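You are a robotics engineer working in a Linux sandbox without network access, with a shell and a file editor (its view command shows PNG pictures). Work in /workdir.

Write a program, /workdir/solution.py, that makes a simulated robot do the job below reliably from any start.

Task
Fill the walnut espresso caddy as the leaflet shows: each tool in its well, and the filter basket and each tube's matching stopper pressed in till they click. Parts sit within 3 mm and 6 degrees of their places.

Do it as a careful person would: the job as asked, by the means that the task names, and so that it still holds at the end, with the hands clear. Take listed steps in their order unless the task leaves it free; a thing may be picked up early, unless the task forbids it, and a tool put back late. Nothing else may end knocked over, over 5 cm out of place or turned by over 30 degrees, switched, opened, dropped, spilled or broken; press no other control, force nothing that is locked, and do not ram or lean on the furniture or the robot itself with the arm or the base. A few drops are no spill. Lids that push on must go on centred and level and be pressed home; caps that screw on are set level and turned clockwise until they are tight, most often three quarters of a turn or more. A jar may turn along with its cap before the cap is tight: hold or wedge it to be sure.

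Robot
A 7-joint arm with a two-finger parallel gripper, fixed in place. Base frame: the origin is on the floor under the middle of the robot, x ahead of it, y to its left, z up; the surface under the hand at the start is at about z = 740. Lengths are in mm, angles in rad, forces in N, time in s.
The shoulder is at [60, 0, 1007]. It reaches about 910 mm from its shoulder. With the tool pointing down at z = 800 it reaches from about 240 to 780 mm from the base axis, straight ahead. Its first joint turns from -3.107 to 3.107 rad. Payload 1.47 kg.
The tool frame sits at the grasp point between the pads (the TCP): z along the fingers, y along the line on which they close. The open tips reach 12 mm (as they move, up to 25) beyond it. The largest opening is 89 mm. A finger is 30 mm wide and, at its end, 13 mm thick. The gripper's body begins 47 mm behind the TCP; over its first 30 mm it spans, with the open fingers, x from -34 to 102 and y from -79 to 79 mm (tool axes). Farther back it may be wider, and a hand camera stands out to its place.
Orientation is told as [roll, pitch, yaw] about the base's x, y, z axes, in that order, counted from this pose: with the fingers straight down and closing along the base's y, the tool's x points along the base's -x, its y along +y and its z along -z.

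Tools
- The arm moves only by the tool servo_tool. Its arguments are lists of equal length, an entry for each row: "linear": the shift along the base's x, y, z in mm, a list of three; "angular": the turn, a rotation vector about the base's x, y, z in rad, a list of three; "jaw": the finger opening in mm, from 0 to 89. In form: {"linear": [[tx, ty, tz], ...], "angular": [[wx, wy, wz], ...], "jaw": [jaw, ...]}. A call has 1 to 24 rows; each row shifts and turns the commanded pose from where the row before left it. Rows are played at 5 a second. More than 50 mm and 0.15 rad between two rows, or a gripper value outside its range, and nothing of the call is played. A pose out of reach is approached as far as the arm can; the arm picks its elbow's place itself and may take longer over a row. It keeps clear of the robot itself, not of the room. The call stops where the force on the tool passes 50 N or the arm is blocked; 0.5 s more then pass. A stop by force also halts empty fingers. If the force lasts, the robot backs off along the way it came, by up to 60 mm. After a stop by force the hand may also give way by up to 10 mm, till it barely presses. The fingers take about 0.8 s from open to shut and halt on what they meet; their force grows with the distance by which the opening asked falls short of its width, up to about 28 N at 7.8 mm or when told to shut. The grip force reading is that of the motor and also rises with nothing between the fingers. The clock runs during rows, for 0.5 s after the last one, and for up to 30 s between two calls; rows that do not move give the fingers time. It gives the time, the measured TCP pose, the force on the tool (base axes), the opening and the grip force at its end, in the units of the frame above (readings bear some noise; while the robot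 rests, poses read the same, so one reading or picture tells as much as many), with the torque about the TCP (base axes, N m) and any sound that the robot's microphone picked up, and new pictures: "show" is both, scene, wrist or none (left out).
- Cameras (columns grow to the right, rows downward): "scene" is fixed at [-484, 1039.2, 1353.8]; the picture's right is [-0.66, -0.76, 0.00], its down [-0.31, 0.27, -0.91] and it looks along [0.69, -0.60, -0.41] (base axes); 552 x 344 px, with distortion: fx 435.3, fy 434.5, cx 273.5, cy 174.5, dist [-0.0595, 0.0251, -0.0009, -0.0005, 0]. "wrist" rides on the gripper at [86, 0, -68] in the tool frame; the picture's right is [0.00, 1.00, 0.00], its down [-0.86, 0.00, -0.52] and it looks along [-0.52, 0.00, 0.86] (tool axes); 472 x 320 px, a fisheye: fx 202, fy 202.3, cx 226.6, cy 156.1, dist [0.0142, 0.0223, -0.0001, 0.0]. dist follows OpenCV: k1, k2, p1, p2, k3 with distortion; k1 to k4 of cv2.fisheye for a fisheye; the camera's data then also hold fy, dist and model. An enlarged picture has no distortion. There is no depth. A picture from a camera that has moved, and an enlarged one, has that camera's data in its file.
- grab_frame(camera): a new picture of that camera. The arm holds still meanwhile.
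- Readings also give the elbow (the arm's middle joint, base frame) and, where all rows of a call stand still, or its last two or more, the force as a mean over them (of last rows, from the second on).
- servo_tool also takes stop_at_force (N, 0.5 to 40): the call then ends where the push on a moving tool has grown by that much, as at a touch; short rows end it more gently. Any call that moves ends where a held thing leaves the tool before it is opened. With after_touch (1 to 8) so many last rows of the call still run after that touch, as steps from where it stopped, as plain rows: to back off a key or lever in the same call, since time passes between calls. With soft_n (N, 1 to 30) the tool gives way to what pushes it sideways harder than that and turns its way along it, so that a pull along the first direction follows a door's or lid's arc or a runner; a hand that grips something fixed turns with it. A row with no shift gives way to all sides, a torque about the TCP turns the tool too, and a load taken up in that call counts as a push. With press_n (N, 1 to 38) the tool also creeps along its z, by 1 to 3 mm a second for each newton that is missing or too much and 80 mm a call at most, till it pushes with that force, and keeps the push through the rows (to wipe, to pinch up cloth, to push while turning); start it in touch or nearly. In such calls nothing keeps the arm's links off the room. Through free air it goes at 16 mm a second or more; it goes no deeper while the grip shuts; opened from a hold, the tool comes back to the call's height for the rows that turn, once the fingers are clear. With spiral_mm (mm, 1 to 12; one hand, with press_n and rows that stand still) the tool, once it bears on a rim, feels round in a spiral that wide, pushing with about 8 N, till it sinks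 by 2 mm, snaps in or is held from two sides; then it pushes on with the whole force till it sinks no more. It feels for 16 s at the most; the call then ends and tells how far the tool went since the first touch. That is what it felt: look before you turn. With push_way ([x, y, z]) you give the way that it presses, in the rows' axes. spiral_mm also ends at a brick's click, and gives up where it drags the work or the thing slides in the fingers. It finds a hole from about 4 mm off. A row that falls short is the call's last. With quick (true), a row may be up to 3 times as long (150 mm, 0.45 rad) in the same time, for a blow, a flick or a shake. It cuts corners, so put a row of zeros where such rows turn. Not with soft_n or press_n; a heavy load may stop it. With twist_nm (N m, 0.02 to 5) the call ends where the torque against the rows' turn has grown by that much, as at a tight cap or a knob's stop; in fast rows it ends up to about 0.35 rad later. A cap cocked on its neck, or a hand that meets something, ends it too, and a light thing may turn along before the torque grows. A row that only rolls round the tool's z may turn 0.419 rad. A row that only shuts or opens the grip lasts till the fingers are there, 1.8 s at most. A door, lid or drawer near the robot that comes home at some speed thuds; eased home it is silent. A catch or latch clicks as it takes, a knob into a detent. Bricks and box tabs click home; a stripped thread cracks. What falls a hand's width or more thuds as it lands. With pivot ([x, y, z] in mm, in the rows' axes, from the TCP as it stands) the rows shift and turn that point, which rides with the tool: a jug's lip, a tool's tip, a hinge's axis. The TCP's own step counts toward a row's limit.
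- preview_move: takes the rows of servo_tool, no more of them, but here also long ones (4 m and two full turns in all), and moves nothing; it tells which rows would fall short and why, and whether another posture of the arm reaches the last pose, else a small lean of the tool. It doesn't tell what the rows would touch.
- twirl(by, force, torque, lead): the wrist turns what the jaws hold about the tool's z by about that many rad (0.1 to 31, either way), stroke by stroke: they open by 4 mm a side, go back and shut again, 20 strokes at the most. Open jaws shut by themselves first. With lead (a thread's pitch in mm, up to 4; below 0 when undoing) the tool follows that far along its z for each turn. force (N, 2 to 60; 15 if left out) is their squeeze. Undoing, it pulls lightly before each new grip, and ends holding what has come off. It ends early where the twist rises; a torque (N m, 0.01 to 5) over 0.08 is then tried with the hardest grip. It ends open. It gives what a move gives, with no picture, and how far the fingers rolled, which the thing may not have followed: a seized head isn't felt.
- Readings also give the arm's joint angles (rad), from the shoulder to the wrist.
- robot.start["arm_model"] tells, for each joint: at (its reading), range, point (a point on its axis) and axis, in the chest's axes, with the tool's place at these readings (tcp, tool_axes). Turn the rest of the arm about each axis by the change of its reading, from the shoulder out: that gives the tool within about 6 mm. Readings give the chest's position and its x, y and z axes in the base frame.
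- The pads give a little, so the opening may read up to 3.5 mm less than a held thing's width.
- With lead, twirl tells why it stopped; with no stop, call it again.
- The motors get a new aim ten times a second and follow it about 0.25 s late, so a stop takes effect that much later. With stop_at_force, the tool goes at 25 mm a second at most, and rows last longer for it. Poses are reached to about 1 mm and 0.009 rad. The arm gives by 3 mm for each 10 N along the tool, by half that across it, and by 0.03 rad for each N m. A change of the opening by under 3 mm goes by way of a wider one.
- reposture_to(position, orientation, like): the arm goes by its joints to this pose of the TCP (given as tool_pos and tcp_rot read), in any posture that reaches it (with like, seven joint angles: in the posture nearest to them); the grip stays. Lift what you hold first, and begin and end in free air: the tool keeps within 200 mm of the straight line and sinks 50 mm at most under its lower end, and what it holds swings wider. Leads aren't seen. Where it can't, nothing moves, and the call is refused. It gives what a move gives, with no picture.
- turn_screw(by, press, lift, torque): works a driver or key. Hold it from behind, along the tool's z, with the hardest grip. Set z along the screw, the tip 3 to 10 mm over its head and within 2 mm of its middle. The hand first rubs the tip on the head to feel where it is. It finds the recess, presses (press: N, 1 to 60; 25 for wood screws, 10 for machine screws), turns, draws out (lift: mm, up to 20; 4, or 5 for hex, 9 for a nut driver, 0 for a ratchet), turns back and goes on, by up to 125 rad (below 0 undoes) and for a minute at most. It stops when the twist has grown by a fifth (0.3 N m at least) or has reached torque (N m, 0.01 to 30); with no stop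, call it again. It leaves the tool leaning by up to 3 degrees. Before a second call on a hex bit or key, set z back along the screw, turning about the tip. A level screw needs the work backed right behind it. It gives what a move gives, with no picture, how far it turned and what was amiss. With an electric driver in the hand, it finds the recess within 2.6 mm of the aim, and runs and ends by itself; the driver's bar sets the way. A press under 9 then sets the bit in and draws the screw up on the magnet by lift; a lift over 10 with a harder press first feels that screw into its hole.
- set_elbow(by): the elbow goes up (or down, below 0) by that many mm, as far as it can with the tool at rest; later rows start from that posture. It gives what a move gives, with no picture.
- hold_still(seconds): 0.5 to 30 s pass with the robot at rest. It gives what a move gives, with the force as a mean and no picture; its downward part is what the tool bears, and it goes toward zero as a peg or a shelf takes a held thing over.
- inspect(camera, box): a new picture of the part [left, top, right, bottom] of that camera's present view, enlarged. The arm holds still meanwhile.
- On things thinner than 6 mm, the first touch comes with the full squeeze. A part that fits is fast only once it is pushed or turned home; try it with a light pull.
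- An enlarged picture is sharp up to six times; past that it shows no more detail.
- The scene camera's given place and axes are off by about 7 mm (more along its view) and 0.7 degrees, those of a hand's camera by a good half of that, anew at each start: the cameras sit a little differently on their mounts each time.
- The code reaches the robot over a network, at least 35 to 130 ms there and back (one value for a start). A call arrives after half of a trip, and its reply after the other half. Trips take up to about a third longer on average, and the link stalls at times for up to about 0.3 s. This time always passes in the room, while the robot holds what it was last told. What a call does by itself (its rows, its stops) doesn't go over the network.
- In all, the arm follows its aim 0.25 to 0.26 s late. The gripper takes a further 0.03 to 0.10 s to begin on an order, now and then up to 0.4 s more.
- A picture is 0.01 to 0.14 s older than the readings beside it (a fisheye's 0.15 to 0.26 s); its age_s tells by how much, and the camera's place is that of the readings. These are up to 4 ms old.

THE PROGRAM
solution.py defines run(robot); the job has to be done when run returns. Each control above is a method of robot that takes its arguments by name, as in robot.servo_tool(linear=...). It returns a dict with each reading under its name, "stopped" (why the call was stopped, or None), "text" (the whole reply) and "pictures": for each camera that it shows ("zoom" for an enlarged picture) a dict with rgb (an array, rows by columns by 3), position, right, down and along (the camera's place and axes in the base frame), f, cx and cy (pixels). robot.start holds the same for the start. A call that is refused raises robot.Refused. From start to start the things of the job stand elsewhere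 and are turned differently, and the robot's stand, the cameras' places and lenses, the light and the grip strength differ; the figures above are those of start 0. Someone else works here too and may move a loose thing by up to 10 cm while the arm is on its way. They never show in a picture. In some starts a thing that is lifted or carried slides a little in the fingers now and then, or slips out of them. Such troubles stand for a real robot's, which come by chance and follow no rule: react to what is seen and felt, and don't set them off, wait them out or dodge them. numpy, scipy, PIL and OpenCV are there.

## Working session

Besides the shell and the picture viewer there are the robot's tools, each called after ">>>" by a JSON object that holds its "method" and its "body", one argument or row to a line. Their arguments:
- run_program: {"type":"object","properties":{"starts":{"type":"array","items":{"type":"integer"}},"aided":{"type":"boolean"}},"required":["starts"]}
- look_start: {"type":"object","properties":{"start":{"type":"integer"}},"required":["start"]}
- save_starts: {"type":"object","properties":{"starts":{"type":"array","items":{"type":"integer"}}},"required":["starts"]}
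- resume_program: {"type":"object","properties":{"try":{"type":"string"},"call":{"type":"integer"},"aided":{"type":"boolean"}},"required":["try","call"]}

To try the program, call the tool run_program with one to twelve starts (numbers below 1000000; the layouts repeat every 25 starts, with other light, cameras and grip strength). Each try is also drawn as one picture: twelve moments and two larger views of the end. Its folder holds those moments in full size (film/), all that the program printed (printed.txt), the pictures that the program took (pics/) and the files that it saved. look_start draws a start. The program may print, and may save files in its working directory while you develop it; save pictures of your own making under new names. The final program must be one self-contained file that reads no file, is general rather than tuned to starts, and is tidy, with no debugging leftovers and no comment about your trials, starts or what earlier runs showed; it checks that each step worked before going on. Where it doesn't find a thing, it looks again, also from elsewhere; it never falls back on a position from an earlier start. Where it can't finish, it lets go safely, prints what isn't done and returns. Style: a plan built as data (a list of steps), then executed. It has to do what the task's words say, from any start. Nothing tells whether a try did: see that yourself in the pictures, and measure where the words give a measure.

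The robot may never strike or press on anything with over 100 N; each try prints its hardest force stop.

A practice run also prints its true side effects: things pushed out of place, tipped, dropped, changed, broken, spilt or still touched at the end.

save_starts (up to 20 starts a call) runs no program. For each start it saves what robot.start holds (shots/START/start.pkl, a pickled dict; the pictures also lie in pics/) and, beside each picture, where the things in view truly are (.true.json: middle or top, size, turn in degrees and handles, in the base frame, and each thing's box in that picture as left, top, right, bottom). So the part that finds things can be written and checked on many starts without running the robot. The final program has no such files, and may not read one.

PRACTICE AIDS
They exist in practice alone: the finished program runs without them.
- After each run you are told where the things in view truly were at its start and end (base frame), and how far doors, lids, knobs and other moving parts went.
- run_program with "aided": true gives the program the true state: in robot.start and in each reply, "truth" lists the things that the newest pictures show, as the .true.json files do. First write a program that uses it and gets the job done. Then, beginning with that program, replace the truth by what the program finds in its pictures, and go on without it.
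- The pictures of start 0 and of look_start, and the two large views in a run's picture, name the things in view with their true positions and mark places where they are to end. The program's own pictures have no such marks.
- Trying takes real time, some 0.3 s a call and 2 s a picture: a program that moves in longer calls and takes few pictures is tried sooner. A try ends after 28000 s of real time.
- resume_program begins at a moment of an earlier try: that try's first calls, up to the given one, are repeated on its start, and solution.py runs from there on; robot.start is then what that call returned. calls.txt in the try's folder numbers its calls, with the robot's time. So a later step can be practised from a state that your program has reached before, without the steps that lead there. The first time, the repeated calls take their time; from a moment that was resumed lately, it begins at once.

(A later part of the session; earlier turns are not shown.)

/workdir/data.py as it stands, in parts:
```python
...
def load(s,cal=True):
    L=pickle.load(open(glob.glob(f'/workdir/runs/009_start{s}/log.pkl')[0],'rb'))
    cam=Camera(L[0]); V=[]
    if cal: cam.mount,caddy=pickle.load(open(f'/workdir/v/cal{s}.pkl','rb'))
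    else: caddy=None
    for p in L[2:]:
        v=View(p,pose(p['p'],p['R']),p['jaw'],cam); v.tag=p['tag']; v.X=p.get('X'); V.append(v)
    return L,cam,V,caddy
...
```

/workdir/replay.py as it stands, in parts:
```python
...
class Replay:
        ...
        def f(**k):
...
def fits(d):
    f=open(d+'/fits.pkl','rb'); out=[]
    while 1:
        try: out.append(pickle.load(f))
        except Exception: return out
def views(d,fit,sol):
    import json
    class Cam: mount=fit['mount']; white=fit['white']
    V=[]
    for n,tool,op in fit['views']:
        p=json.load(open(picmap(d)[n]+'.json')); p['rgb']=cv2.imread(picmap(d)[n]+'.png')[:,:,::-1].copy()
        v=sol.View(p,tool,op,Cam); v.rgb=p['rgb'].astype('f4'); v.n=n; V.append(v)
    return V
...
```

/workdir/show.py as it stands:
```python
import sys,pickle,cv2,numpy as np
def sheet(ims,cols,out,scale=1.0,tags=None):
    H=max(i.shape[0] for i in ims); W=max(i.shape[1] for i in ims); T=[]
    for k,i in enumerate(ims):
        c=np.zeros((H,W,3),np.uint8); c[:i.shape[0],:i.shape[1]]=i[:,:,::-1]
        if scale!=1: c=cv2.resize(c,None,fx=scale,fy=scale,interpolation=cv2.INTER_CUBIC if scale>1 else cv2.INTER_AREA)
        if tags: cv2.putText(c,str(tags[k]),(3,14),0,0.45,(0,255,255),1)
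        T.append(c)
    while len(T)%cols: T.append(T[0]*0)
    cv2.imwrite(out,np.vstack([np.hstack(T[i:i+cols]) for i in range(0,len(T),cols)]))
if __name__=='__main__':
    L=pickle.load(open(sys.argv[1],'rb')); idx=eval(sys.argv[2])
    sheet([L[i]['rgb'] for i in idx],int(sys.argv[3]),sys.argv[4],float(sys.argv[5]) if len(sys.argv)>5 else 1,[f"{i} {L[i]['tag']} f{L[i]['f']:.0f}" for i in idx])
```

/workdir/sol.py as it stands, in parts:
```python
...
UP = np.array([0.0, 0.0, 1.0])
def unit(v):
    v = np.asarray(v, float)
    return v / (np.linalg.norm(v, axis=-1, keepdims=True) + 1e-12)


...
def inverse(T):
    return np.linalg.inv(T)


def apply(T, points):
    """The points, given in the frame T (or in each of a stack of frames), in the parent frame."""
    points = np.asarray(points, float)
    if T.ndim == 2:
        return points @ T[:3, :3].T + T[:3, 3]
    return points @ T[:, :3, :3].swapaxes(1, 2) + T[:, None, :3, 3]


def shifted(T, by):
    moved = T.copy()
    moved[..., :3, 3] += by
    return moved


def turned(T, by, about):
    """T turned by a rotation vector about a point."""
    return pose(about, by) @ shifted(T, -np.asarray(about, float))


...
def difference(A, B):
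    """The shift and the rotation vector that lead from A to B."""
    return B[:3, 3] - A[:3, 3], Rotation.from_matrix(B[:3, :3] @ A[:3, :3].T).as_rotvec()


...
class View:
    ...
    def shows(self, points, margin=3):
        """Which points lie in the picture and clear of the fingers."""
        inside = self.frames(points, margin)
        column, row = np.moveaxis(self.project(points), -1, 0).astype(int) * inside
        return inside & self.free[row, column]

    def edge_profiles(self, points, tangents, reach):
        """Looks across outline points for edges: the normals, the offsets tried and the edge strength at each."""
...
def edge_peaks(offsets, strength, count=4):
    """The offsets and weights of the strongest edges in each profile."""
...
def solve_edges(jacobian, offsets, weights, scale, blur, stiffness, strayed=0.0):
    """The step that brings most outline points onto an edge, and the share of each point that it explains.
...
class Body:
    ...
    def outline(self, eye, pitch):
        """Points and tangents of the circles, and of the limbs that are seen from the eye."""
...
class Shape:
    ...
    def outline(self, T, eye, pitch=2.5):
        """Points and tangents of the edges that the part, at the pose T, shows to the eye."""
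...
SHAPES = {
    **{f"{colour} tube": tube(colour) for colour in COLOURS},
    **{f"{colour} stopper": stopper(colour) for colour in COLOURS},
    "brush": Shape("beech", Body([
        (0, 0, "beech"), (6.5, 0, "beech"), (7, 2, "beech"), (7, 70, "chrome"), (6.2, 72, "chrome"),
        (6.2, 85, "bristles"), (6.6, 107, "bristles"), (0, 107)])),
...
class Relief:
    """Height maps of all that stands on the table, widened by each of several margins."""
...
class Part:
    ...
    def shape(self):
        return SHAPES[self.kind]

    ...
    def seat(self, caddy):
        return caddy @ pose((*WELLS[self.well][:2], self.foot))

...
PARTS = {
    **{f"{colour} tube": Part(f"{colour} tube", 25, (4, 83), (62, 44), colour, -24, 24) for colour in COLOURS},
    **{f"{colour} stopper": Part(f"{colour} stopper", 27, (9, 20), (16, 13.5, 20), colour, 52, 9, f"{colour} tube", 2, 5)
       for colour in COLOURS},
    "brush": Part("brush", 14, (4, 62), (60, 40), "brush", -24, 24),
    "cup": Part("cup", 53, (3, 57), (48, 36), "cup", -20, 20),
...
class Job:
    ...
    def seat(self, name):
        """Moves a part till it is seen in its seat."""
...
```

```bash
cd /workdir && cat replay.py m8.py m9.py m1.py sub.py k3.py k4.py par.sh; ls runs runs/013*; du -sh runs; df -h . | tail -1
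```

```text
# replay.py RUNDIR : runs the recorded solution.py (or current build with 'new') against the recorded replies
import sys,pickle,cv2,numpy as np,glob
import functools
@functools.lru_cache(None)
def picmap(d):
    calls=[i for i,r in enumerate(records(d)) if i and r[0]=='inspect']
    return dict(zip(calls,sorted((f[:-4] for f in glob.glob(d+'/pics/*_zoom.png')),key=lambda f:int(f.split('/')[-1].split('_')[0]))))
class Done(BaseException): pass
class Replay:
    class Refused(Exception): pass
    def __init__(s,d,upto=10**9):
        s.d=d; s.f=open(d+'/rec.pkl','rb'); s.start=pickle.load(s.f); s.n=0; s.upto=upto
    def __getattr__(s,name):
        def f(**k):
            s.n+=1
            if s.n>s.upto: raise Done
            try: nm,kk,r=pickle.load(s.f)
            except EOFError: raise Done
            if nm!=name: print('DIVERGED',s.n,nm,name); raise Done
            if isinstance(r,str): raise s.Refused(r)
            for c,p in r['pictures'].items(): p['rgb']=cv2.imread(picmap(s.d)[s.n]+'.png')[:,:,::-1].copy()
            return r
        return f
def records(d):
    f=open(d+'/rec.pkl','rb'); out=[pickle.load(f)]
    while 1:
        try: out.append(pickle.load(f))
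        except EOFError: return out

def fits(d):
    f=open(d+'/fits.pkl','rb'); out=[]
    while 1:
        try: out.append(pickle.load(f))
        except Exception: return out
def views(d,fit,sol):
    import json
    class Cam: mount=fit['mount']; white=fit['white']
    V=[]
    for n,tool,op in fit['views']:
        p=json.load(open(picmap(d)[n]+'.json')); p['rgb']=cv2.imread(picmap(d)[n]+'.png')[:,:,::-1].copy()
        v=sol.View(p,tool,op,Cam); v.rgb=p['rgb'].astype('f4'); v.n=n; V.append(v)
    return V
if __name__=='__main__':
    import solution
    try: solution.run(Replay(sys.argv[1],int(sys.argv[2])),False)
    except Done: pass
import re,glob,sys,numpy as np
for d in sorted(glob.glob(f'runs/{sys.argv[1]}_*')):
    name=''; seq=[]
    def flush(end):
        global seq
        if seq and (any(b for b,_ in seq) or end[0]): print(d[-3:],name,' ; '.join(t for _,t in seq),'=>',end[1])
        seq=[]
    for l in open(d+'/trace.txt'):
        w=l.split(); v=lambda s:[np.array(x.split(),float) for x in re.findall(r'\[([-\d. e]+)\]',s)]
        if len(w)<4: continue
        if w[3]=='recheck' and not seq: name=' '.join(w[4:6])
        if w[3]=='held':
            a,b=v(l); seq.append((np.linalg.norm(a)>2.2 or np.linalg.norm(b)>2.5,'%s %s%s x%.1f z%.1f r%.0f'%(w[0],w[4],w[5],a[0],a[2],b[1])))
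        if w[3]=='SPIRAL': seq.append((False,'SP'))
        if w[3]=='insert': a=v(l)[0]; flush((abs(a[2])>2.5 and 'basket' not in name or np.hypot(*a[:2])>2.2,'%s %s'%(w[4],a)))
        if w[3]=='TROUBLE': flush((True,' '.join(w[4:9])))
        if w[3]=='release': flush((False,'down'))
import sys,sol,numpy as np
from sol import *
from replay import *
np.set_printoptions(suppress=True,linewidth=170,precision=2)
def bundle(V,caddy,reaches,focal):
    outline,directions=caddy_outline(); cam=V[0].camera; fs=0
    for reach in reaches:
        rows=[]
        for v in V:
            P,Tn=apply(caddy,outline),directions@caddy[:3,:3].T; keep=v.shows(P,8); P=P[keep]
            if keep.sum()<20: continue
            n,o,s,px=v.edge_profiles(P,Tn[keep],reach); ax=v.pose[:3,:3]; r=P-v.eye; lat=r-np.outer(r@ax[:,2],ax[:,2])
            J=np.c_[n,np.cross(P-caddy[:3,3],n)[:,2],-n@ax,-np.cross(r,n)@ax,(n*lat).sum(1),np.cross(P-caddy[:3,3],n)[:,:2]]
            rows.append((J,*edge_peaks(o,s),np.full(len(P),px)))
        st,ex=solve_edges(*map(np.concatenate,zip(*rows)),reach/5,np.r_[.01,.01,1,100,[.1]*3,[1e4]*3,1e3 if focal&1 else 1e14,[1e3 if focal&2 else 1e14]*2])
        caddy=shifted(turned(caddy,[st[11],st[12],st[3]],caddy[:3,3]),st[:3]); cam.mount=cam.mount@pose(st[4:7],st[7:10]); fs+=st[10]
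        for v in V: v.focal*=1+st[10]
    return caddy,fs,ex.mean()
for s in eval(sys.argv[1]):
    d=glob.glob(f'runs/*_start{s}')[-1]; F=fits(d); R=records(d)
    C=[f for f in F if f['kind']=='caddy']; sv=[f for f in F if f['kind']=='seek' and len(f['views'])==12][0]
    f=dict(C[0]); f['views']=C[0]['views']+sv['views']+[v for c in C[1:9] for v in c['views']]
    zs=[c['T'][2,3] for c in C]
    print(s,'z0 %.1f range %.1f..%.1f'%(zs[0],min(zs),max(zs)))
    for mode,sel in ((0,slice(4)),(0,slice(16)),(0,slice(None)),(1,slice(None)),(3,slice(None))):
        V=views(d,f,sol); cam=V[0].camera; m0=cam.mount=f['mount'].copy()
        c,fs,ex=bundle(V[sel],C[0]['T'],(3,2,1.5,1.2),mode)
        off=[]
        for v in V[16:]:
            c1,su=fit_caddy([v],c,(3,2,1.2)); off.append(np.r_[(inverse(c)@c1)[:3,3],v.focal>450])
        off=np.array(off); h=off[:,3]>0
        print('   ',mode,len(V[sel]),'z %.1f f%+.4f tilt'%(c[2,3],fs),np.degrees(c[2,:2]),'mount',cam.mount[:3,3],'hover mean',off[h,:3].mean(0),'rms',np.sqrt((off[h,:3]**2).mean(0)),'wide rms',np.sqrt((off[~h,:3]**2).mean(0)))
# m1.py RUNDIR "[call,...]" [cols] : overlays of the (last) part fit made at these calls
import sys,sol,numpy as np,cv2
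from replay import *
from show import sheet
def draw(v,shape,T,k=2,size=460,pad=60):
    im=cv2.resize(np.clip(255*(v.rgb/255)**0.7,0,255).astype('u1'),None,fx=k,fy=k,interpolation=cv2.INTER_CUBIC)
    P,_=shape.outline(T,v.eye); U=(v.project(P)+0.5)*k-0.5
    for u in U:
        if abs(u).max()<5000: cv2.circle(im,(int(round(u[0])),int(round(u[1]))),1,(0,255,0),-1)
    m=(U.min(0)+U.max(0))/2; h=np.ptp(U,axis=0).max()/2+pad
    lo=np.clip(m-h,0,im.shape[0]-50).astype(int); hi=np.maximum(m+h,lo+50).astype(int); im=im[lo[1]:hi[1],lo[0]:hi[0]]
    s=size/max(im.shape[:2]); im=cv2.resize(im,None,fx=s,fy=s,interpolation=cv2.INTER_AREA if s<1 else cv2.INTER_CUBIC)
    cv2.putText(im,str(v.n),(3,14),0,0.5,(255,255,0)); return im
if __name__=='__main__':
    ims=[]
    for s,calls in eval(sys.argv[1]):
        d=glob.glob(f'runs/*_start{s}')[-1]; F=fits(d)
        for c in calls:
            name=None
            if isinstance(c,tuple): c,name=c
            fs=[f for f in F if f['kind']!='caddy' and c in [v[0] for v in f['views']] and name in (None,f['name'])]
            if not fs: im=cv2.imread(picmap(d)[c]+'.png')[:,:,::-1].copy(); cv2.putText(im,str(c),(3,14),0,0.5,(255,255,0)); ims.append(im); continue
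            f=fs[0]; v=[v for v in views(d,f,sol) if v.n==c][0]
            ims.append(draw(v,sol.SHAPES[f['name']],f['T']))
    sheet(ims,int(sys.argv[2]) if len(sys.argv)>2 else 3,'v/a.png')
def sub(path, *pairs):
    path='/workdir/src/'+path
    s=open(path).read()
    for a,b in pairs:
        assert s.count(a)==1,(path,a,s.count(a))
        s=s.replace(a,b)
    open(path,'w').write(s)
from k4 import *
def ang(t): return round(np.degrees(np.arccos(np.clip(-t[2,2],-1,1))))
for s in eval(sys.argv[1]):
    j=job(s); C=j.caddy; out=[]; t0=time.time()
    for a,n in FILLING:
        if a=='press':
            j.planner(n).thumb(PARTS[n].seat(C)); continue
        if n not in j.loose: out.append(n+' MISSING'); j.seated.add(n); continue
        txt=n.replace(' ','')[:5]+n.split()[-1][0]
        for k in range(4):
            try:
                P=j.planner(n); T=j.loose[n]; h,tool=P.pick(T,0); _,t2,fin=P.destination(h[None],np.zeros(1))
            except Trouble as e: txt+=' FAIL '+str(e); break
            tg=lambda t,o: P.relief.tightness(t[None],hand_points(*o))[0]
            a,b=tg(tool,P.part.taking),tg(t2,P.part.leaving); q=j.arm.chain.solve(np.array([tool,t2]))[0]
            if not fin or ang(t2)>3 or max(a,b)>1.2: txt+=' [t%d b%d %d(%.1f)>%d(%.1f)%s]'%(np.degrees(angle(T[:3,2],UP)),ang(h),ang(tool),a,ang(t2),b,' q6 %.2f'%q[:,5].min() if q[:,5].min()<0.25 else '')
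            if fin: break
            j.loose[n]=t2@inverse(h)
        del j.loose[n]; j.seated.add(n)
        if ' ' in txt: out.append(txt)
    print(s,round(time.time()-t0),'s',' | '.join(out),flush=True)
from ov import *
ALL=pickle.load(open('v/all.pkl','rb'))
class FR:
    Refused=Exception
    start=pickle.load(open('shots/0/start.pkl','rb'))
def job(s):
    f=f'v/scen{s}.pkl'
    if not os.path.exists(f):
        L,cam,V,C=load(s); S=[v for v in V if v.tag in('cal','survey')]; cam.white=board_colour(S,C).astype('f4')
        pickle.dump((C,[(sh is LEAFLET,T) for sh,T in find_scenery(S,C)]),open(f,'wb'))
    C,sc=pickle.load(open(f,'rb'))
    j=Job(FR); j.caddy=C; j.scenery=[(LEAFLET if a else CLOTH,T) for a,T in sc]; g=['inner glass','outer glass']
    for n,T in ALL[s]:
        n=g.pop(0) if n=='glass' else n; j.loose[n]=steadied(PARTS[n].shape,T)
    return j
if __name__=='__main__':
  ims=[]
  for s in eval(sys.argv[1]):
    j=job(s); R=j.relief(); m=R.maps[0][420:1120,200:1250]
    im=cv2.applyColorMap(np.uint8(np.clip((m+42)*2,0,255)),cv2.COLORMAP_TURBO)[:,:,::-1].copy()
    sh=apply(inverse(R.frame),j.shoulder)[:2]-(200,420)
    cv2.circle(im,tuple(sh.astype(int)),715,(255,255,255),1)
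    for n,T in j.loose.items():
        if T[2,2]<0.8: p=apply(inverse(R.frame)@T,[0,0,PARTS[n].shape.height])[:2]-(200,420); cv2.circle(im,tuple(p.astype(int)),5,(255,255,255),-1)
    ims.append(im[::-1])
  sheet(ims,2,'v/a.png',0.7,eval(sys.argv[1]))
export OMP_NUM_THREADS=1 OPENBLAS_NUM_THREADS=1
python3 $1 "$2[::2]" > v/o1.txt 2>&1 & sleep 2; python3 $1 "$2[1::2]" > v/o2.txt 2>&1; wait; cat v/o1.txt v/o2.txt
runs:
002_start1
004_start1
005_start1
006_start26
007_start26
009_start100
009_start102
009_start103
009_start105
009_start109
009_start112
009_start116
009_start117
009_start118
009_start120
009_start123
009_start124
010_start7
011_start7
012_start7
013_start201
013_start202
013_start203
013_start206
013_start208
013_start209
013_start212
013_start213
013_start216
013_start218
013_start219
013_start220

runs/013_start201:
calls.txt
film
film.png
fits.pkl
pics
printed.txt
rec.pkl
solution.py
trace.txt

runs/013_start202:
calls.txt
film
film.png
fits.pkl
pics
printed.txt
rec.pkl
solution.py
trace.txt

runs/013_start203:
calls.txt
film
film.png
fits.pkl
pics
printed.txt
rec.pkl
solution.py
trace.txt

runs/013_start206:
calls.txt
film
film.png
fits.pkl
pics
printed.txt
rec.pkl
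solution.py
trace.txt

runs/013_start208:
calls.txt
film
film.png
fits.pkl
pics
printed.txt
rec.pkl
solution.py
trace.txt

runs/013_start209:
calls.txt
film
film.png
fits.pkl
pics
printed.txt
rec.pkl
solution.py
trace.txt

runs/013_start212:
calls.txt
film
film.png
fits.pkl
pics
printed.txt
rec.pkl
solution.py
trace.txt

runs/013_start213:
calls.txt
film
film.png
fits.pkl
pics
printed.txt
rec.pkl
solution.py
trace.txt

runs/013_start216:
calls.txt
film
film.png
fits.pkl
pics
printed.txt
rec.pkl
solution.py
trace.txt

runs/013_start218:
calls.txt
film
film.png
fits.pkl
pics
printed.txt
rec.pkl
solution.py
trace.txt

runs/013_start219:
calls.txt
film
film.png
fits.pkl
pics
printed.txt
rec.pkl
solution.py
trace.txt

runs/013_start220:
calls.txt
film
film.png
fits.pkl
pics
printed.txt
rec.pkl
solution.py
trace.txt
1.5G	runs
/dev/vda        252G  2.9G   79G   4% /
```

```bash
cd /workdir && cat > n1.py <<'EOF'
# builds v/held.pkl : list of held records with anchor hold, seated set
import re,glob,pickle,numpy as np
from replay import *
out=[]
for d in sorted(glob.glob('runs/013_*')):
    F=fits(d); H={f['views'][0][0]:f for f in F if f['kind']=='held'}
    C=[(f['views'][-1][0],f['T']) for f in F if f['kind']=='caddy']
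    seated=[]; anchor=None; ep=0
    for l in open(d+'/trace.txt'):
        w=l.split()
        if len(w)<4: continue
        if w[3]=='SEATED': seated.append(' '.join(w[4:]))
        if w[3]=='plan': anchor=None; ep+=1
        if w[3]=='held':
            n=int(w[0]); f=H[n]
            if anchor is None: anchor=f['extra']
            cad=[T for k,T in C if k<=n][-1]
            out.append(dict(d=d,n=n,f=f,anchor=anchor,ep=(d,ep),seated=list(seated),caddy=cad))
pickle.dump(out,open('v/held.pkl','wb')); print(len(out),len({o['ep'] for o in out}))
EOF
python3 n1.py; python3 m8.py 013 | cut -c1-230
```

```text
379 185
201 brush 1 345 c0.68e0.76 x-0.1 z0.5 r0 ; 350 c0.42e0.65 x-0.6 z12.5 r-7 ; 355 c0.15e0.56 x0.6 z-0.6 r2 => True [ 1.1 -1.  11.7]
201 brush 1 401 c0.20e0.43 x14.9 z19.5 r33 ; 406 c0.24e0.62 x-4.8 z12.0 r3 ; 411 c0.40e0.47 x-4.0 z11.6 r-2 ; 416 c0.46e0.48 x-5.4 z10.9 r-2 ; 421 c0.31e0.41 x-0.0 z0.0 r0 => down
201 portafilter 1 720 c-0.35e0.51 x-1.3 z1.5 r-0 => it is not seen between
201 portafilter 1 725 c-0.59e0.46 x-1.1 z1.3 r-0 => it is not seen between
202 yellow tube 187 c0.46e0.71 x0.9 z-2.1 r-0 ; 192 c0.49e0.67 x0.1 z0.0 r0 ; SP => True [-2.2 -2.9  1.3]
203 yellow tube 210 c0.51e0.73 x0.7 z-3.1 r-1 ; 215 c0.62e0.77 x-0.2 z0.3 r0 => True [0.4 0.6 0.8]
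203 brush 1 455 c0.64e0.73 x0.0 z14.6 r-9 ; 460 c0.39e0.56 x0.1 z-0.9 r2 => True [ 0.7 -0.3 11. ]
203 inner glass 597 c0.84e0.73 x0.3 z-2.3 r-0 ; 602 c0.81e0.65 x0.1 z-0.0 r-2 => down
203 inner glass 652 c0.81e0.73 x0.8 z-1.0 r-0 ; 657 c0.46e0.68 x0.9 z-0.9 r-0 => True [ 0.1 -0.7  7.1]
203 tamper 1 738 c0.57e0.62 x1.8 z-1.5 r-0 ; 743 c0.33e0.66 x0.1 z-0.1 r0 ; SP => True [-0.3 -0.  -0.1]
206 teal tube 141 c0.43e0.78 x0.3 z12.5 r0 ; 146 c0.69e0.83 x-0.2 z0.2 r0 => True [0.2 0.3 0.8]
206 cup 1 352 c0.67e0.85 x-0.6 z-0.1 r-0 ; 357 c0.41e0.55 x0.3 z6.5 r-0 ; 362 c0.45e0.55 x-0.4 z0.5 r0 => True [0.4 0.4 0.4]
206 outer glass 468 c0.64e0.77 x0.2 z-0.6 r-0 ; 473 c0.62e0.61 x0.8 z3.9 r-0 ; SP => True [ 0.2 -0.8  1. ]
206 leveller 1 557 c0.79e0.63 x0.6 z0.8 r0 ; 562 c0.51e0.63 x-0.1 z2.9 r-2 => True [-0.1  0.8  1.3]
208 leveller 1 522 c0.90e0.69 x0.0 z0.4 r-0 ; 527 c0.27e0.59 x0.5 z-0.3 r1 => True [0.4 0.2 6.2]
209 cup 1 436 c0.69e0.87 x1.0 z-1.4 r-0 ; 441 c0.35e0.52 x0.9 z5.5 r1 ; 446 c0.51e0.71 x-1.4 z1.9 r-0 => True [-0.3 -0.3  3.1]
209 inner glass 539 c0.94e0.74 x0.5 z-0.4 r-0 ; 544 c0.36e0.71 x1.1 z0.7 r0 => True [-0.1  0.3  8.1]
209 tamper 1 620 c0.35e0.61 x-0.2 z-0.0 r-0 => the held thing left the
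209 tamper 1 651 c0.41e0.63 x-0.3 z-0.1 r0 => the held thing left the
209 portafilter 1 757 c0.56e0.61 x-0.2 z1.1 r-0 ; 762 c0.36e0.53 x-0.2 z2.1 r-1 => the robot refused: it found
212 inner glass 469 c0.42e0.69 x0.3 z-0.8 r-0 ; 474 c0.30e0.57 x1.0 z-1.1 r-0 => True [ 0.1 -0.3  7.9]
212 outer glass 568 c0.71e0.72 x0.9 z-1.0 r-1 ; 573 c0.67e0.55 x0.8 z-0.7 r0 => True [0.5 0.  7.4]
213 red tube 101 c0.30e0.75 x0.3 z-2.5 r-0 ; 106 c0.77e0.70 x-0.4 z0.6 r1 ; SP => True [-2.2  2.  -0.5]
213 red stopper 228 c0.93e0.82 x-0.5 z-0.6 r-2 ; 233 c0.74e0.64 x-0.8 z2.1 r-0 => True [ 0.8  0.7 -0.5]
216 red tube 93 c0.45e0.72 x0.9 z-2.7 r-0 ; 98 c0.59e0.59 x0.2 z4.3 r1 ; 103 c0.55e0.69 x0.2 z-0.3 r-0 => True [ 0.1 -0.   1.1]
216 brush 1 415 c0.61e0.66 x-0.3 z12.7 r-7 ; 420 c0.59e0.57 x0.2 z-0.6 r-1 => True [-0.6 -0.7 11.6]
216 brush 1 458 c0.10e0.63 x1.2 z-0.3 r2 => there is no place to
216 inner glass 606 c0.87e0.65 x1.0 z-1.1 r-1 ; 611 c0.20e0.60 x-1.2 z2.2 r2 => True [ 0.3  0.3 -1.4]
216 outer glass 706 c0.85e0.70 x0.9 z-2.2 r-1 ; 711 c0.42e0.63 x1.0 z-0.8 r0 => True [-0.2 -1.1  7.3]
216 tamper 1 750 c0.81e0.59 x1.8 z-1.0 r0 => the robot refused: it found
216 tamper 1 778 c0.82e0.65 x1.8 z-1.8 r0 ; 783 c0.19e0.58 x0.2 z-0.4 r-0 => down
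216 leveller 1 848 c0.80e0.59 x1.2 z-0.6 r0 ; 853 c0.22e0.43 x-10.4 z4.0 r-82 ; 858 c0.98e0.33 x1.3 z1.1 r1 => down
216 portafilter 1 982 c0.58e0.48 x0.8 z0.2 r-0 ; 987 c0.36e0.37 x1.2 z5.8 r5 ; 992 c0.25e0.40 x3.7 z-16.0 r45 => there is no place to
218 inner glass 473 c0.97e0.71 x0.3 z-0.2 r-0 ; 478 c0.19e0.64 x1.0 z-1.2 r-0 => True [0.  0.  8.1]
218 leveller 1 603 c0.94e0.65 x-1.2 z2.1 r-1 ; 608 c0.85e0.56 x-0.7 z0.6 r-0 => True [ 0.6  1.3 -0.8]
219 brush 1 441 c0.68e0.74 x0.0 z0.8 r-0 ; 446 c0.54e0.49 x-1.0 z1.5 r-21 => the arm fell short
219 brush 1 455 c0.04e0.39 x3.4 z-1.5 r45 ; 460 c0.16e0.49 x8.2 z23.0 r-25 ; 465 c0.26e0.44 x-0.1 z-2.6 r1 => down
219 inner glass 587 c0.94e0.70 x-0.1 z-0.7 r0 ; 592 c0.27e0.58 x1.0 z-1.1 r0 => True [ 0.7 -0.4  8.5]
219 outer glass 630 c0.90e0.69 x-0.1 z1.2 r-0 ; 635 c0.70e0.60 x0.8 z-0.8 r-0 => True [ 0.5 -0.4  7.2]
219 portafilter 1 752 c-0.24e0.58 x0.4 z1.5 r1 ; 757 c0.06e0.49 x-0.3 z-2.2 r-2 ; 762 c0.08e0.52 x0.1 z0.0 r0 => the robot refused: it found
```

```bash
cd /workdir && python3 m1.py "[(201,[345,350]),(203,[455,460]),(216,[415,982,987]),(201,[720])]" 4
```

```text
(no output)
```

View /workdir/v/a.png

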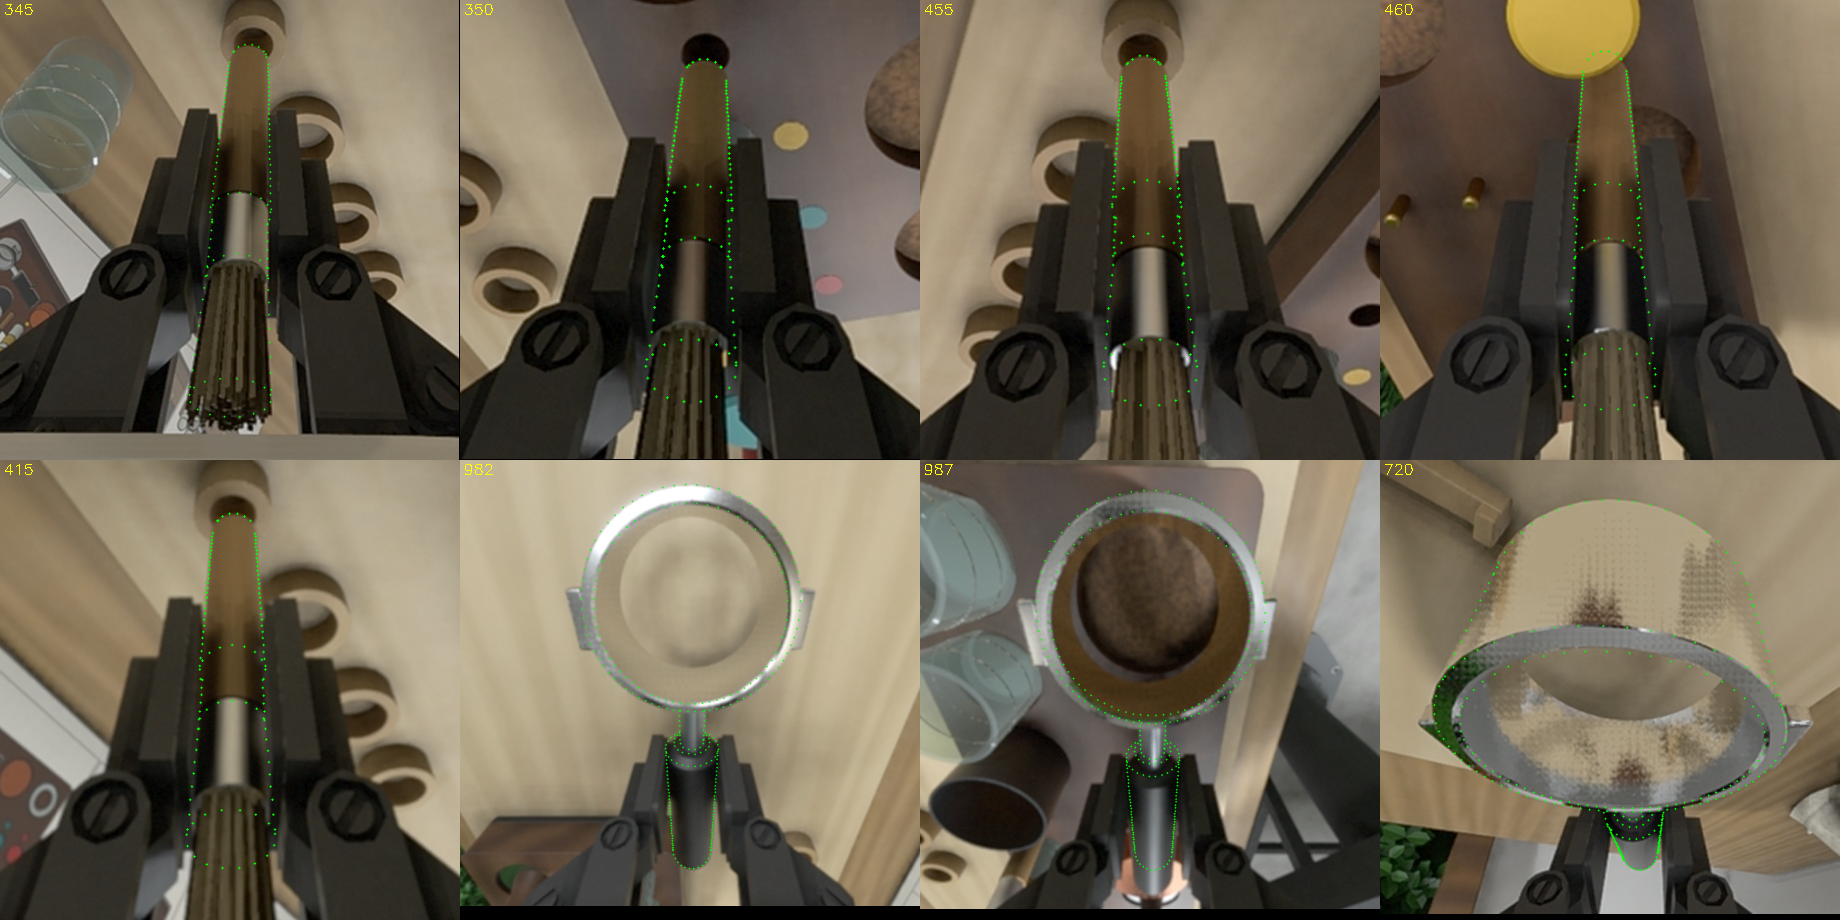

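```bash
cd /workdir && cat > n2.py <<'EOF'
import sys,pickle,sol,numpy as np
from sol import *
from replay import *
np.set_printoptions(suppress=True,linewidth=200,precision=2)
H=pickle.load(open('v/held.pkl','rb'))
def fe(view,shape,T,reaches,slack,axes,hidden,swell,way):
    stiffness, strayed, support = 1 / np.square([*slack, swell]), np.zeros(7), (0,0,0)
    for reach in reaches:
        middle=apply(T,shape.middle)
        points, tangents = shape.outline(T, view.eye)
        keep = view.shows(points, 8)&~hidden(view.eye, points)
        if keep.sum()<10: return T,(0,0,0)
        points = points[keep]
        normals, offsets, strength, pixel = view.edge_profiles(points, tangents[keep], reach)
        outward = unit(np.cross(np.cross(T[:3, 2], points - T[:3, 3]), T[:3, 2]))
        jacobian = np.c_[normals @ axes, np.cross(points - middle, normals) @ axes, (normals * outward).sum(1)]
        step, explained = solve_edges(jacobian, *edge_peaks(offsets, strength), np.full(len(normals), pixel), reach / 5, stiffness, strayed)
        T = shifted(turned(T, axes @ step[3:6], middle), axes @ step[:3])
        strayed[:6] += step[:6]
        w=(normals@way)**2
        support = explained.mean(), (explained*w).sum()/w.sum(), w.sum()
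    return T, support
def hid(o):
    c=o['caddy']; sl=[apply(PARTS[n].seat(c),s) for n in o['seated'] for s in PARTS[n].shape.slabs]
    return Relief(c,sl).hides
if __name__=='__main__':
  res=[]
  for i in eval(sys.argv[1]):
    o=H[i]; f=o['f']; v=views(o['d'],f,sol)[0]; shape=SHAPES[f['name']]; hidden=hid(o)
    across=v.tool[:3,1]; level=unit(np.cross(across,UP)); axes=np.c_[level,across,np.cross(level,across)]
    T0=v.tool@inverse(o['anchor']); row=[]
    for s in range(0,25,3):
        T,su=fe(v,shape,shifted(T0,-axes[:,2]*s),(2.5,1.5,1.2),(0.5,0.25,1.0,0.007,0.012,0.007),axes,hidden,0.4,axes[:,2])
        row.append((*((apply(T,shape.middle)-apply(T0,shape.middle))@axes),np.degrees(difference(T0,T)[1]@across),*su))
    res.append((i,np.array(row)))
  pickle.dump(res,open(f'v/n2_{res[0][0]}.pkl','wb'))
EOF
time bash par.sh n2.py "list(range(379))"
cat > n3.py <<'EOF'
import pickle,numpy as np
np.set_printoptions(suppress=True,linewidth=200,precision=2)
H=pickle.load(open('v/held.pkl','rb')); R=dict(pickle.load(open('v/n2_0.pkl','rb'))+pickle.load(open('v/n2_1.pkl','rb')))
st={}
for i in sorted(R):
    o,r=H[i],R[i]; b=r[:,5].argmax()
    far=r[abs(r[:,2]-r[b,2])>2.5]
    if abs(r[b,2])>2 or r[b,5]<0.35 or far[:,5].max()>r[b,5]-0.05: print(o['d'][-3:],o['n'],o['f']['name'][:10],'best x%.1f z%.1f r%.1f'%tuple(r[b,[0,2,3]]),'all %.2f'%r[b,4],' '.join('%2.0f'%(100*x) for x in r[:,5]))
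    else: st.setdefault(o['f']['name'].split()[-1],[]).append(r[b])
for k,v in st.items(): v=np.array(v); print(k,len(v),'mean',v.mean(0),'sd',v.std(0)[:4],'min',v[:,4:6].min(0))
EOF
python3 n3.py
```

```text
201 355 brush best x-0.1 z0.5 r0.0 all 0.61 45 34 21 26 34 30 42 36 40
201 416 brush best x-0.2 z-3.2 r-0.6 all 0.55 47 48 44 31 29 25 27 29 37
202 435 glass best x-1.2 z2.3 r-0.3 all 0.57 71 55 15 48 52 51 22 18 41
203 210 yellow tub best x-0.4 z2.8 r-0.5 all 0.72 67 17 29 29 15 22 20 28 23
203 215 yellow tub best x0.0 z2.3 r0.0 all 0.77 78 21 31 35 16 21 26 24 22
203 286 red stoppe best x-0.6 z-5.4 r0.1 all 0.74 75 82 89 88 43 43  7  6  4
203 455 brush best x0.6 z-2.3 r-0.2 all 0.72 38 48 22 32 27 23 39 35 18
203 597 glass best x0.4 z2.0 r-0.2 all 0.74 74 69 16 27 28  5 18 18 22
203 602 glass best x0.4 z2.0 r-1.8 all 0.68 76 76  6 30 31  5 18 19 22
203 700 glass best x-0.4 z-0.6 r1.1 all 0.52 57 57 22 13 57 57 19 10 32
203 856 portafilte best x-0.6 z2.5 r0.2 all 0.48 42 29 29 33 33 15 17 10 25
206 141 teal tube best x-0.6 z-12.1 r0.0 all 0.81 22 22 25 78 76 75 22 38 40
206 146 teal tube best x-0.0 z-12.8 r0.4 all 0.83 24 25 14 76 77 76 16 27 28
206 314 brush best x-0.3 z-21.7 r0.1 all 0.60 48 41 28 37 39 33 40 48 31
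206 357 cup best x0.3 z-6.5 r-0.6 all 0.58 18 52 54 52 20 16 19 16 14
206 362 cup best x0.8 z-7.1 r-0.5 all 0.57 22 43 48 54 35 17 16 16 17
206 473 glass best x-0.9 z-3.4 r-0.3 all 0.61 63 76 55 56 17 53 54 54  8
206 562 leveller best x-0.7 z-3.4 r-1.4 all 0.62 45 72 69 18 22 23 21 29 30
208 154 teal tube best x-0.1 z-3.1 r0.3 all 0.78 67 67 65 17 29 30 25 18 24
209 393 brush best x0.2 z-2.1 r-0.2 all 0.73 44 45 31 28 33 25 38 37 39
209 441 cup best x-0.7 z-5.0 r-0.2 all 0.66 20 53 40 40 13 14 15 14 12
209 446 cup best x-0.3 z-6.2 r0.2 all 0.69 25 59 59 55 24 16 20 15 16
212 383 brush best x-0.1 z0.1 r0.5 all 0.72 50 46 26 24 28 19 26 34 36
212 652 leveller best x1.3 z-2.1 r-1.2 all 0.61 59 60 20 16 15 12 14 14 16
212 724 portafilte best x-1.0 z2.1 r0.4 all 0.48 43 41 21 26 27 12 12 10 21
213 101 red tube best x-0.0 z2.3 r-0.4 all 0.76 77 16 35 35 15 21 25 22 18
213 451 glass best x-1.0 z0.9 r-0.3 all 0.59 66 55  8 10 64 63 32 27 28
216 93 red tube best x-0.6 z2.4 r-0.2 all 0.71 70 16 31 35 33 34 24 25 25
216 98 red tube best x-0.8 z-2.0 r0.6 all 0.59 60 58 55 13 36 32 27 28 21
216 103 red tube best x-0.4 z-2.3 r0.7 all 0.66 67 67 68 12 37 21 25 21 19
216 415 brush best x0.5 z-2.4 r0.1 all 0.64 40 53 27 24 28 30 40 34 36
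216 484 brush best x-0.6 z0.4 r-0.3 all 0.56 45 45 10 10 21 38 38 34 22
216 510 brush best x-0.1 z0.3 r0.9 all 0.68 46 44 28 21 21 41 31 28 33
216 711 glass best x0.4 z-13.6 r-0.6 all 0.50 53 54 19 42 58 58 25 26 31
216 778 tamper best x-0.1 z2.4 r0.3 all 0.69 66 66 31 12 25 24 20 21 20
216 992 portafilte best x-0.8 z0.2 r0.8 all 0.41 38 34 28 14 12 10 12 11 17
219 455 brush best x0.1 z-6.4 r-0.2 all 0.34 24 25 30 29 28 17 20 26  9
219 460 brush best x-0.1 z-6.7 r0.3 all 0.39 25 19 31 16 20 18 16 19 20
219 465 brush best x0.4 z2.1 r0.5 all 0.38 31  9 22 30 18 22 11 15 15
219 630 glass best x0.4 z-1.6 r-0.1 all 0.71 71 72 46 10 67 67 65 19 20
tube 72 mean [-0.17 -0.2   0.43  0.05  0.76  0.75 23.1 ] sd [0.47 0.39 0.96 0.34] min [0.6 0.6]
stopper 67 mean [ 0.54 -0.22  0.49 -0.97  0.74  0.77 22.32] sd [0.31 0.25 0.78 0.67] min [0.54 0.51]
brush 28 mean [-0.08 -0.14 -0.35  0.03  0.69  0.52  8.92] sd [0.42 0.17 0.72 0.54] min [0.53 0.42]
cup 20 mean [ 0.22 -0.26 -0.1   0.15  0.7   0.62 44.83] sd [0.4  0.25 0.77 0.41] min [0.55 0.41]
glass 54 mean [-0.36 -0.24  0.4   0.01  0.7   0.74 27.5 ] sd [0.52 0.28 0.76 0.48] min [0.54 0.57]
tamper 28 mean [-0.31 -0.2   0.25  0.2   0.63  0.64 36.49] sd [0.73 0.26 0.71 0.32] min [0.52 0.56]
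leveller 23 mean [-0.68 -0.23  0.09  0.16  0.61  0.75 29.94] sd [0.61 0.26 0.68 0.5 ] min [0.47 0.55]
portafilter 29 mean [-0.11 -0.19  0.24  0.04  0.54  0.52 35.36] sd [0.68 0.3  0.9  0.62] min [0.41 0.37]
basket 18 mean [ 0.04 -0.09 -0.32  0.25  0.63  0.69 50.6 ] sd [0.43 0.22 0.48 0.24] min [0.54 0.59]
real	2m7.197s
user	3m31.982s
sys	0m7.995s
```

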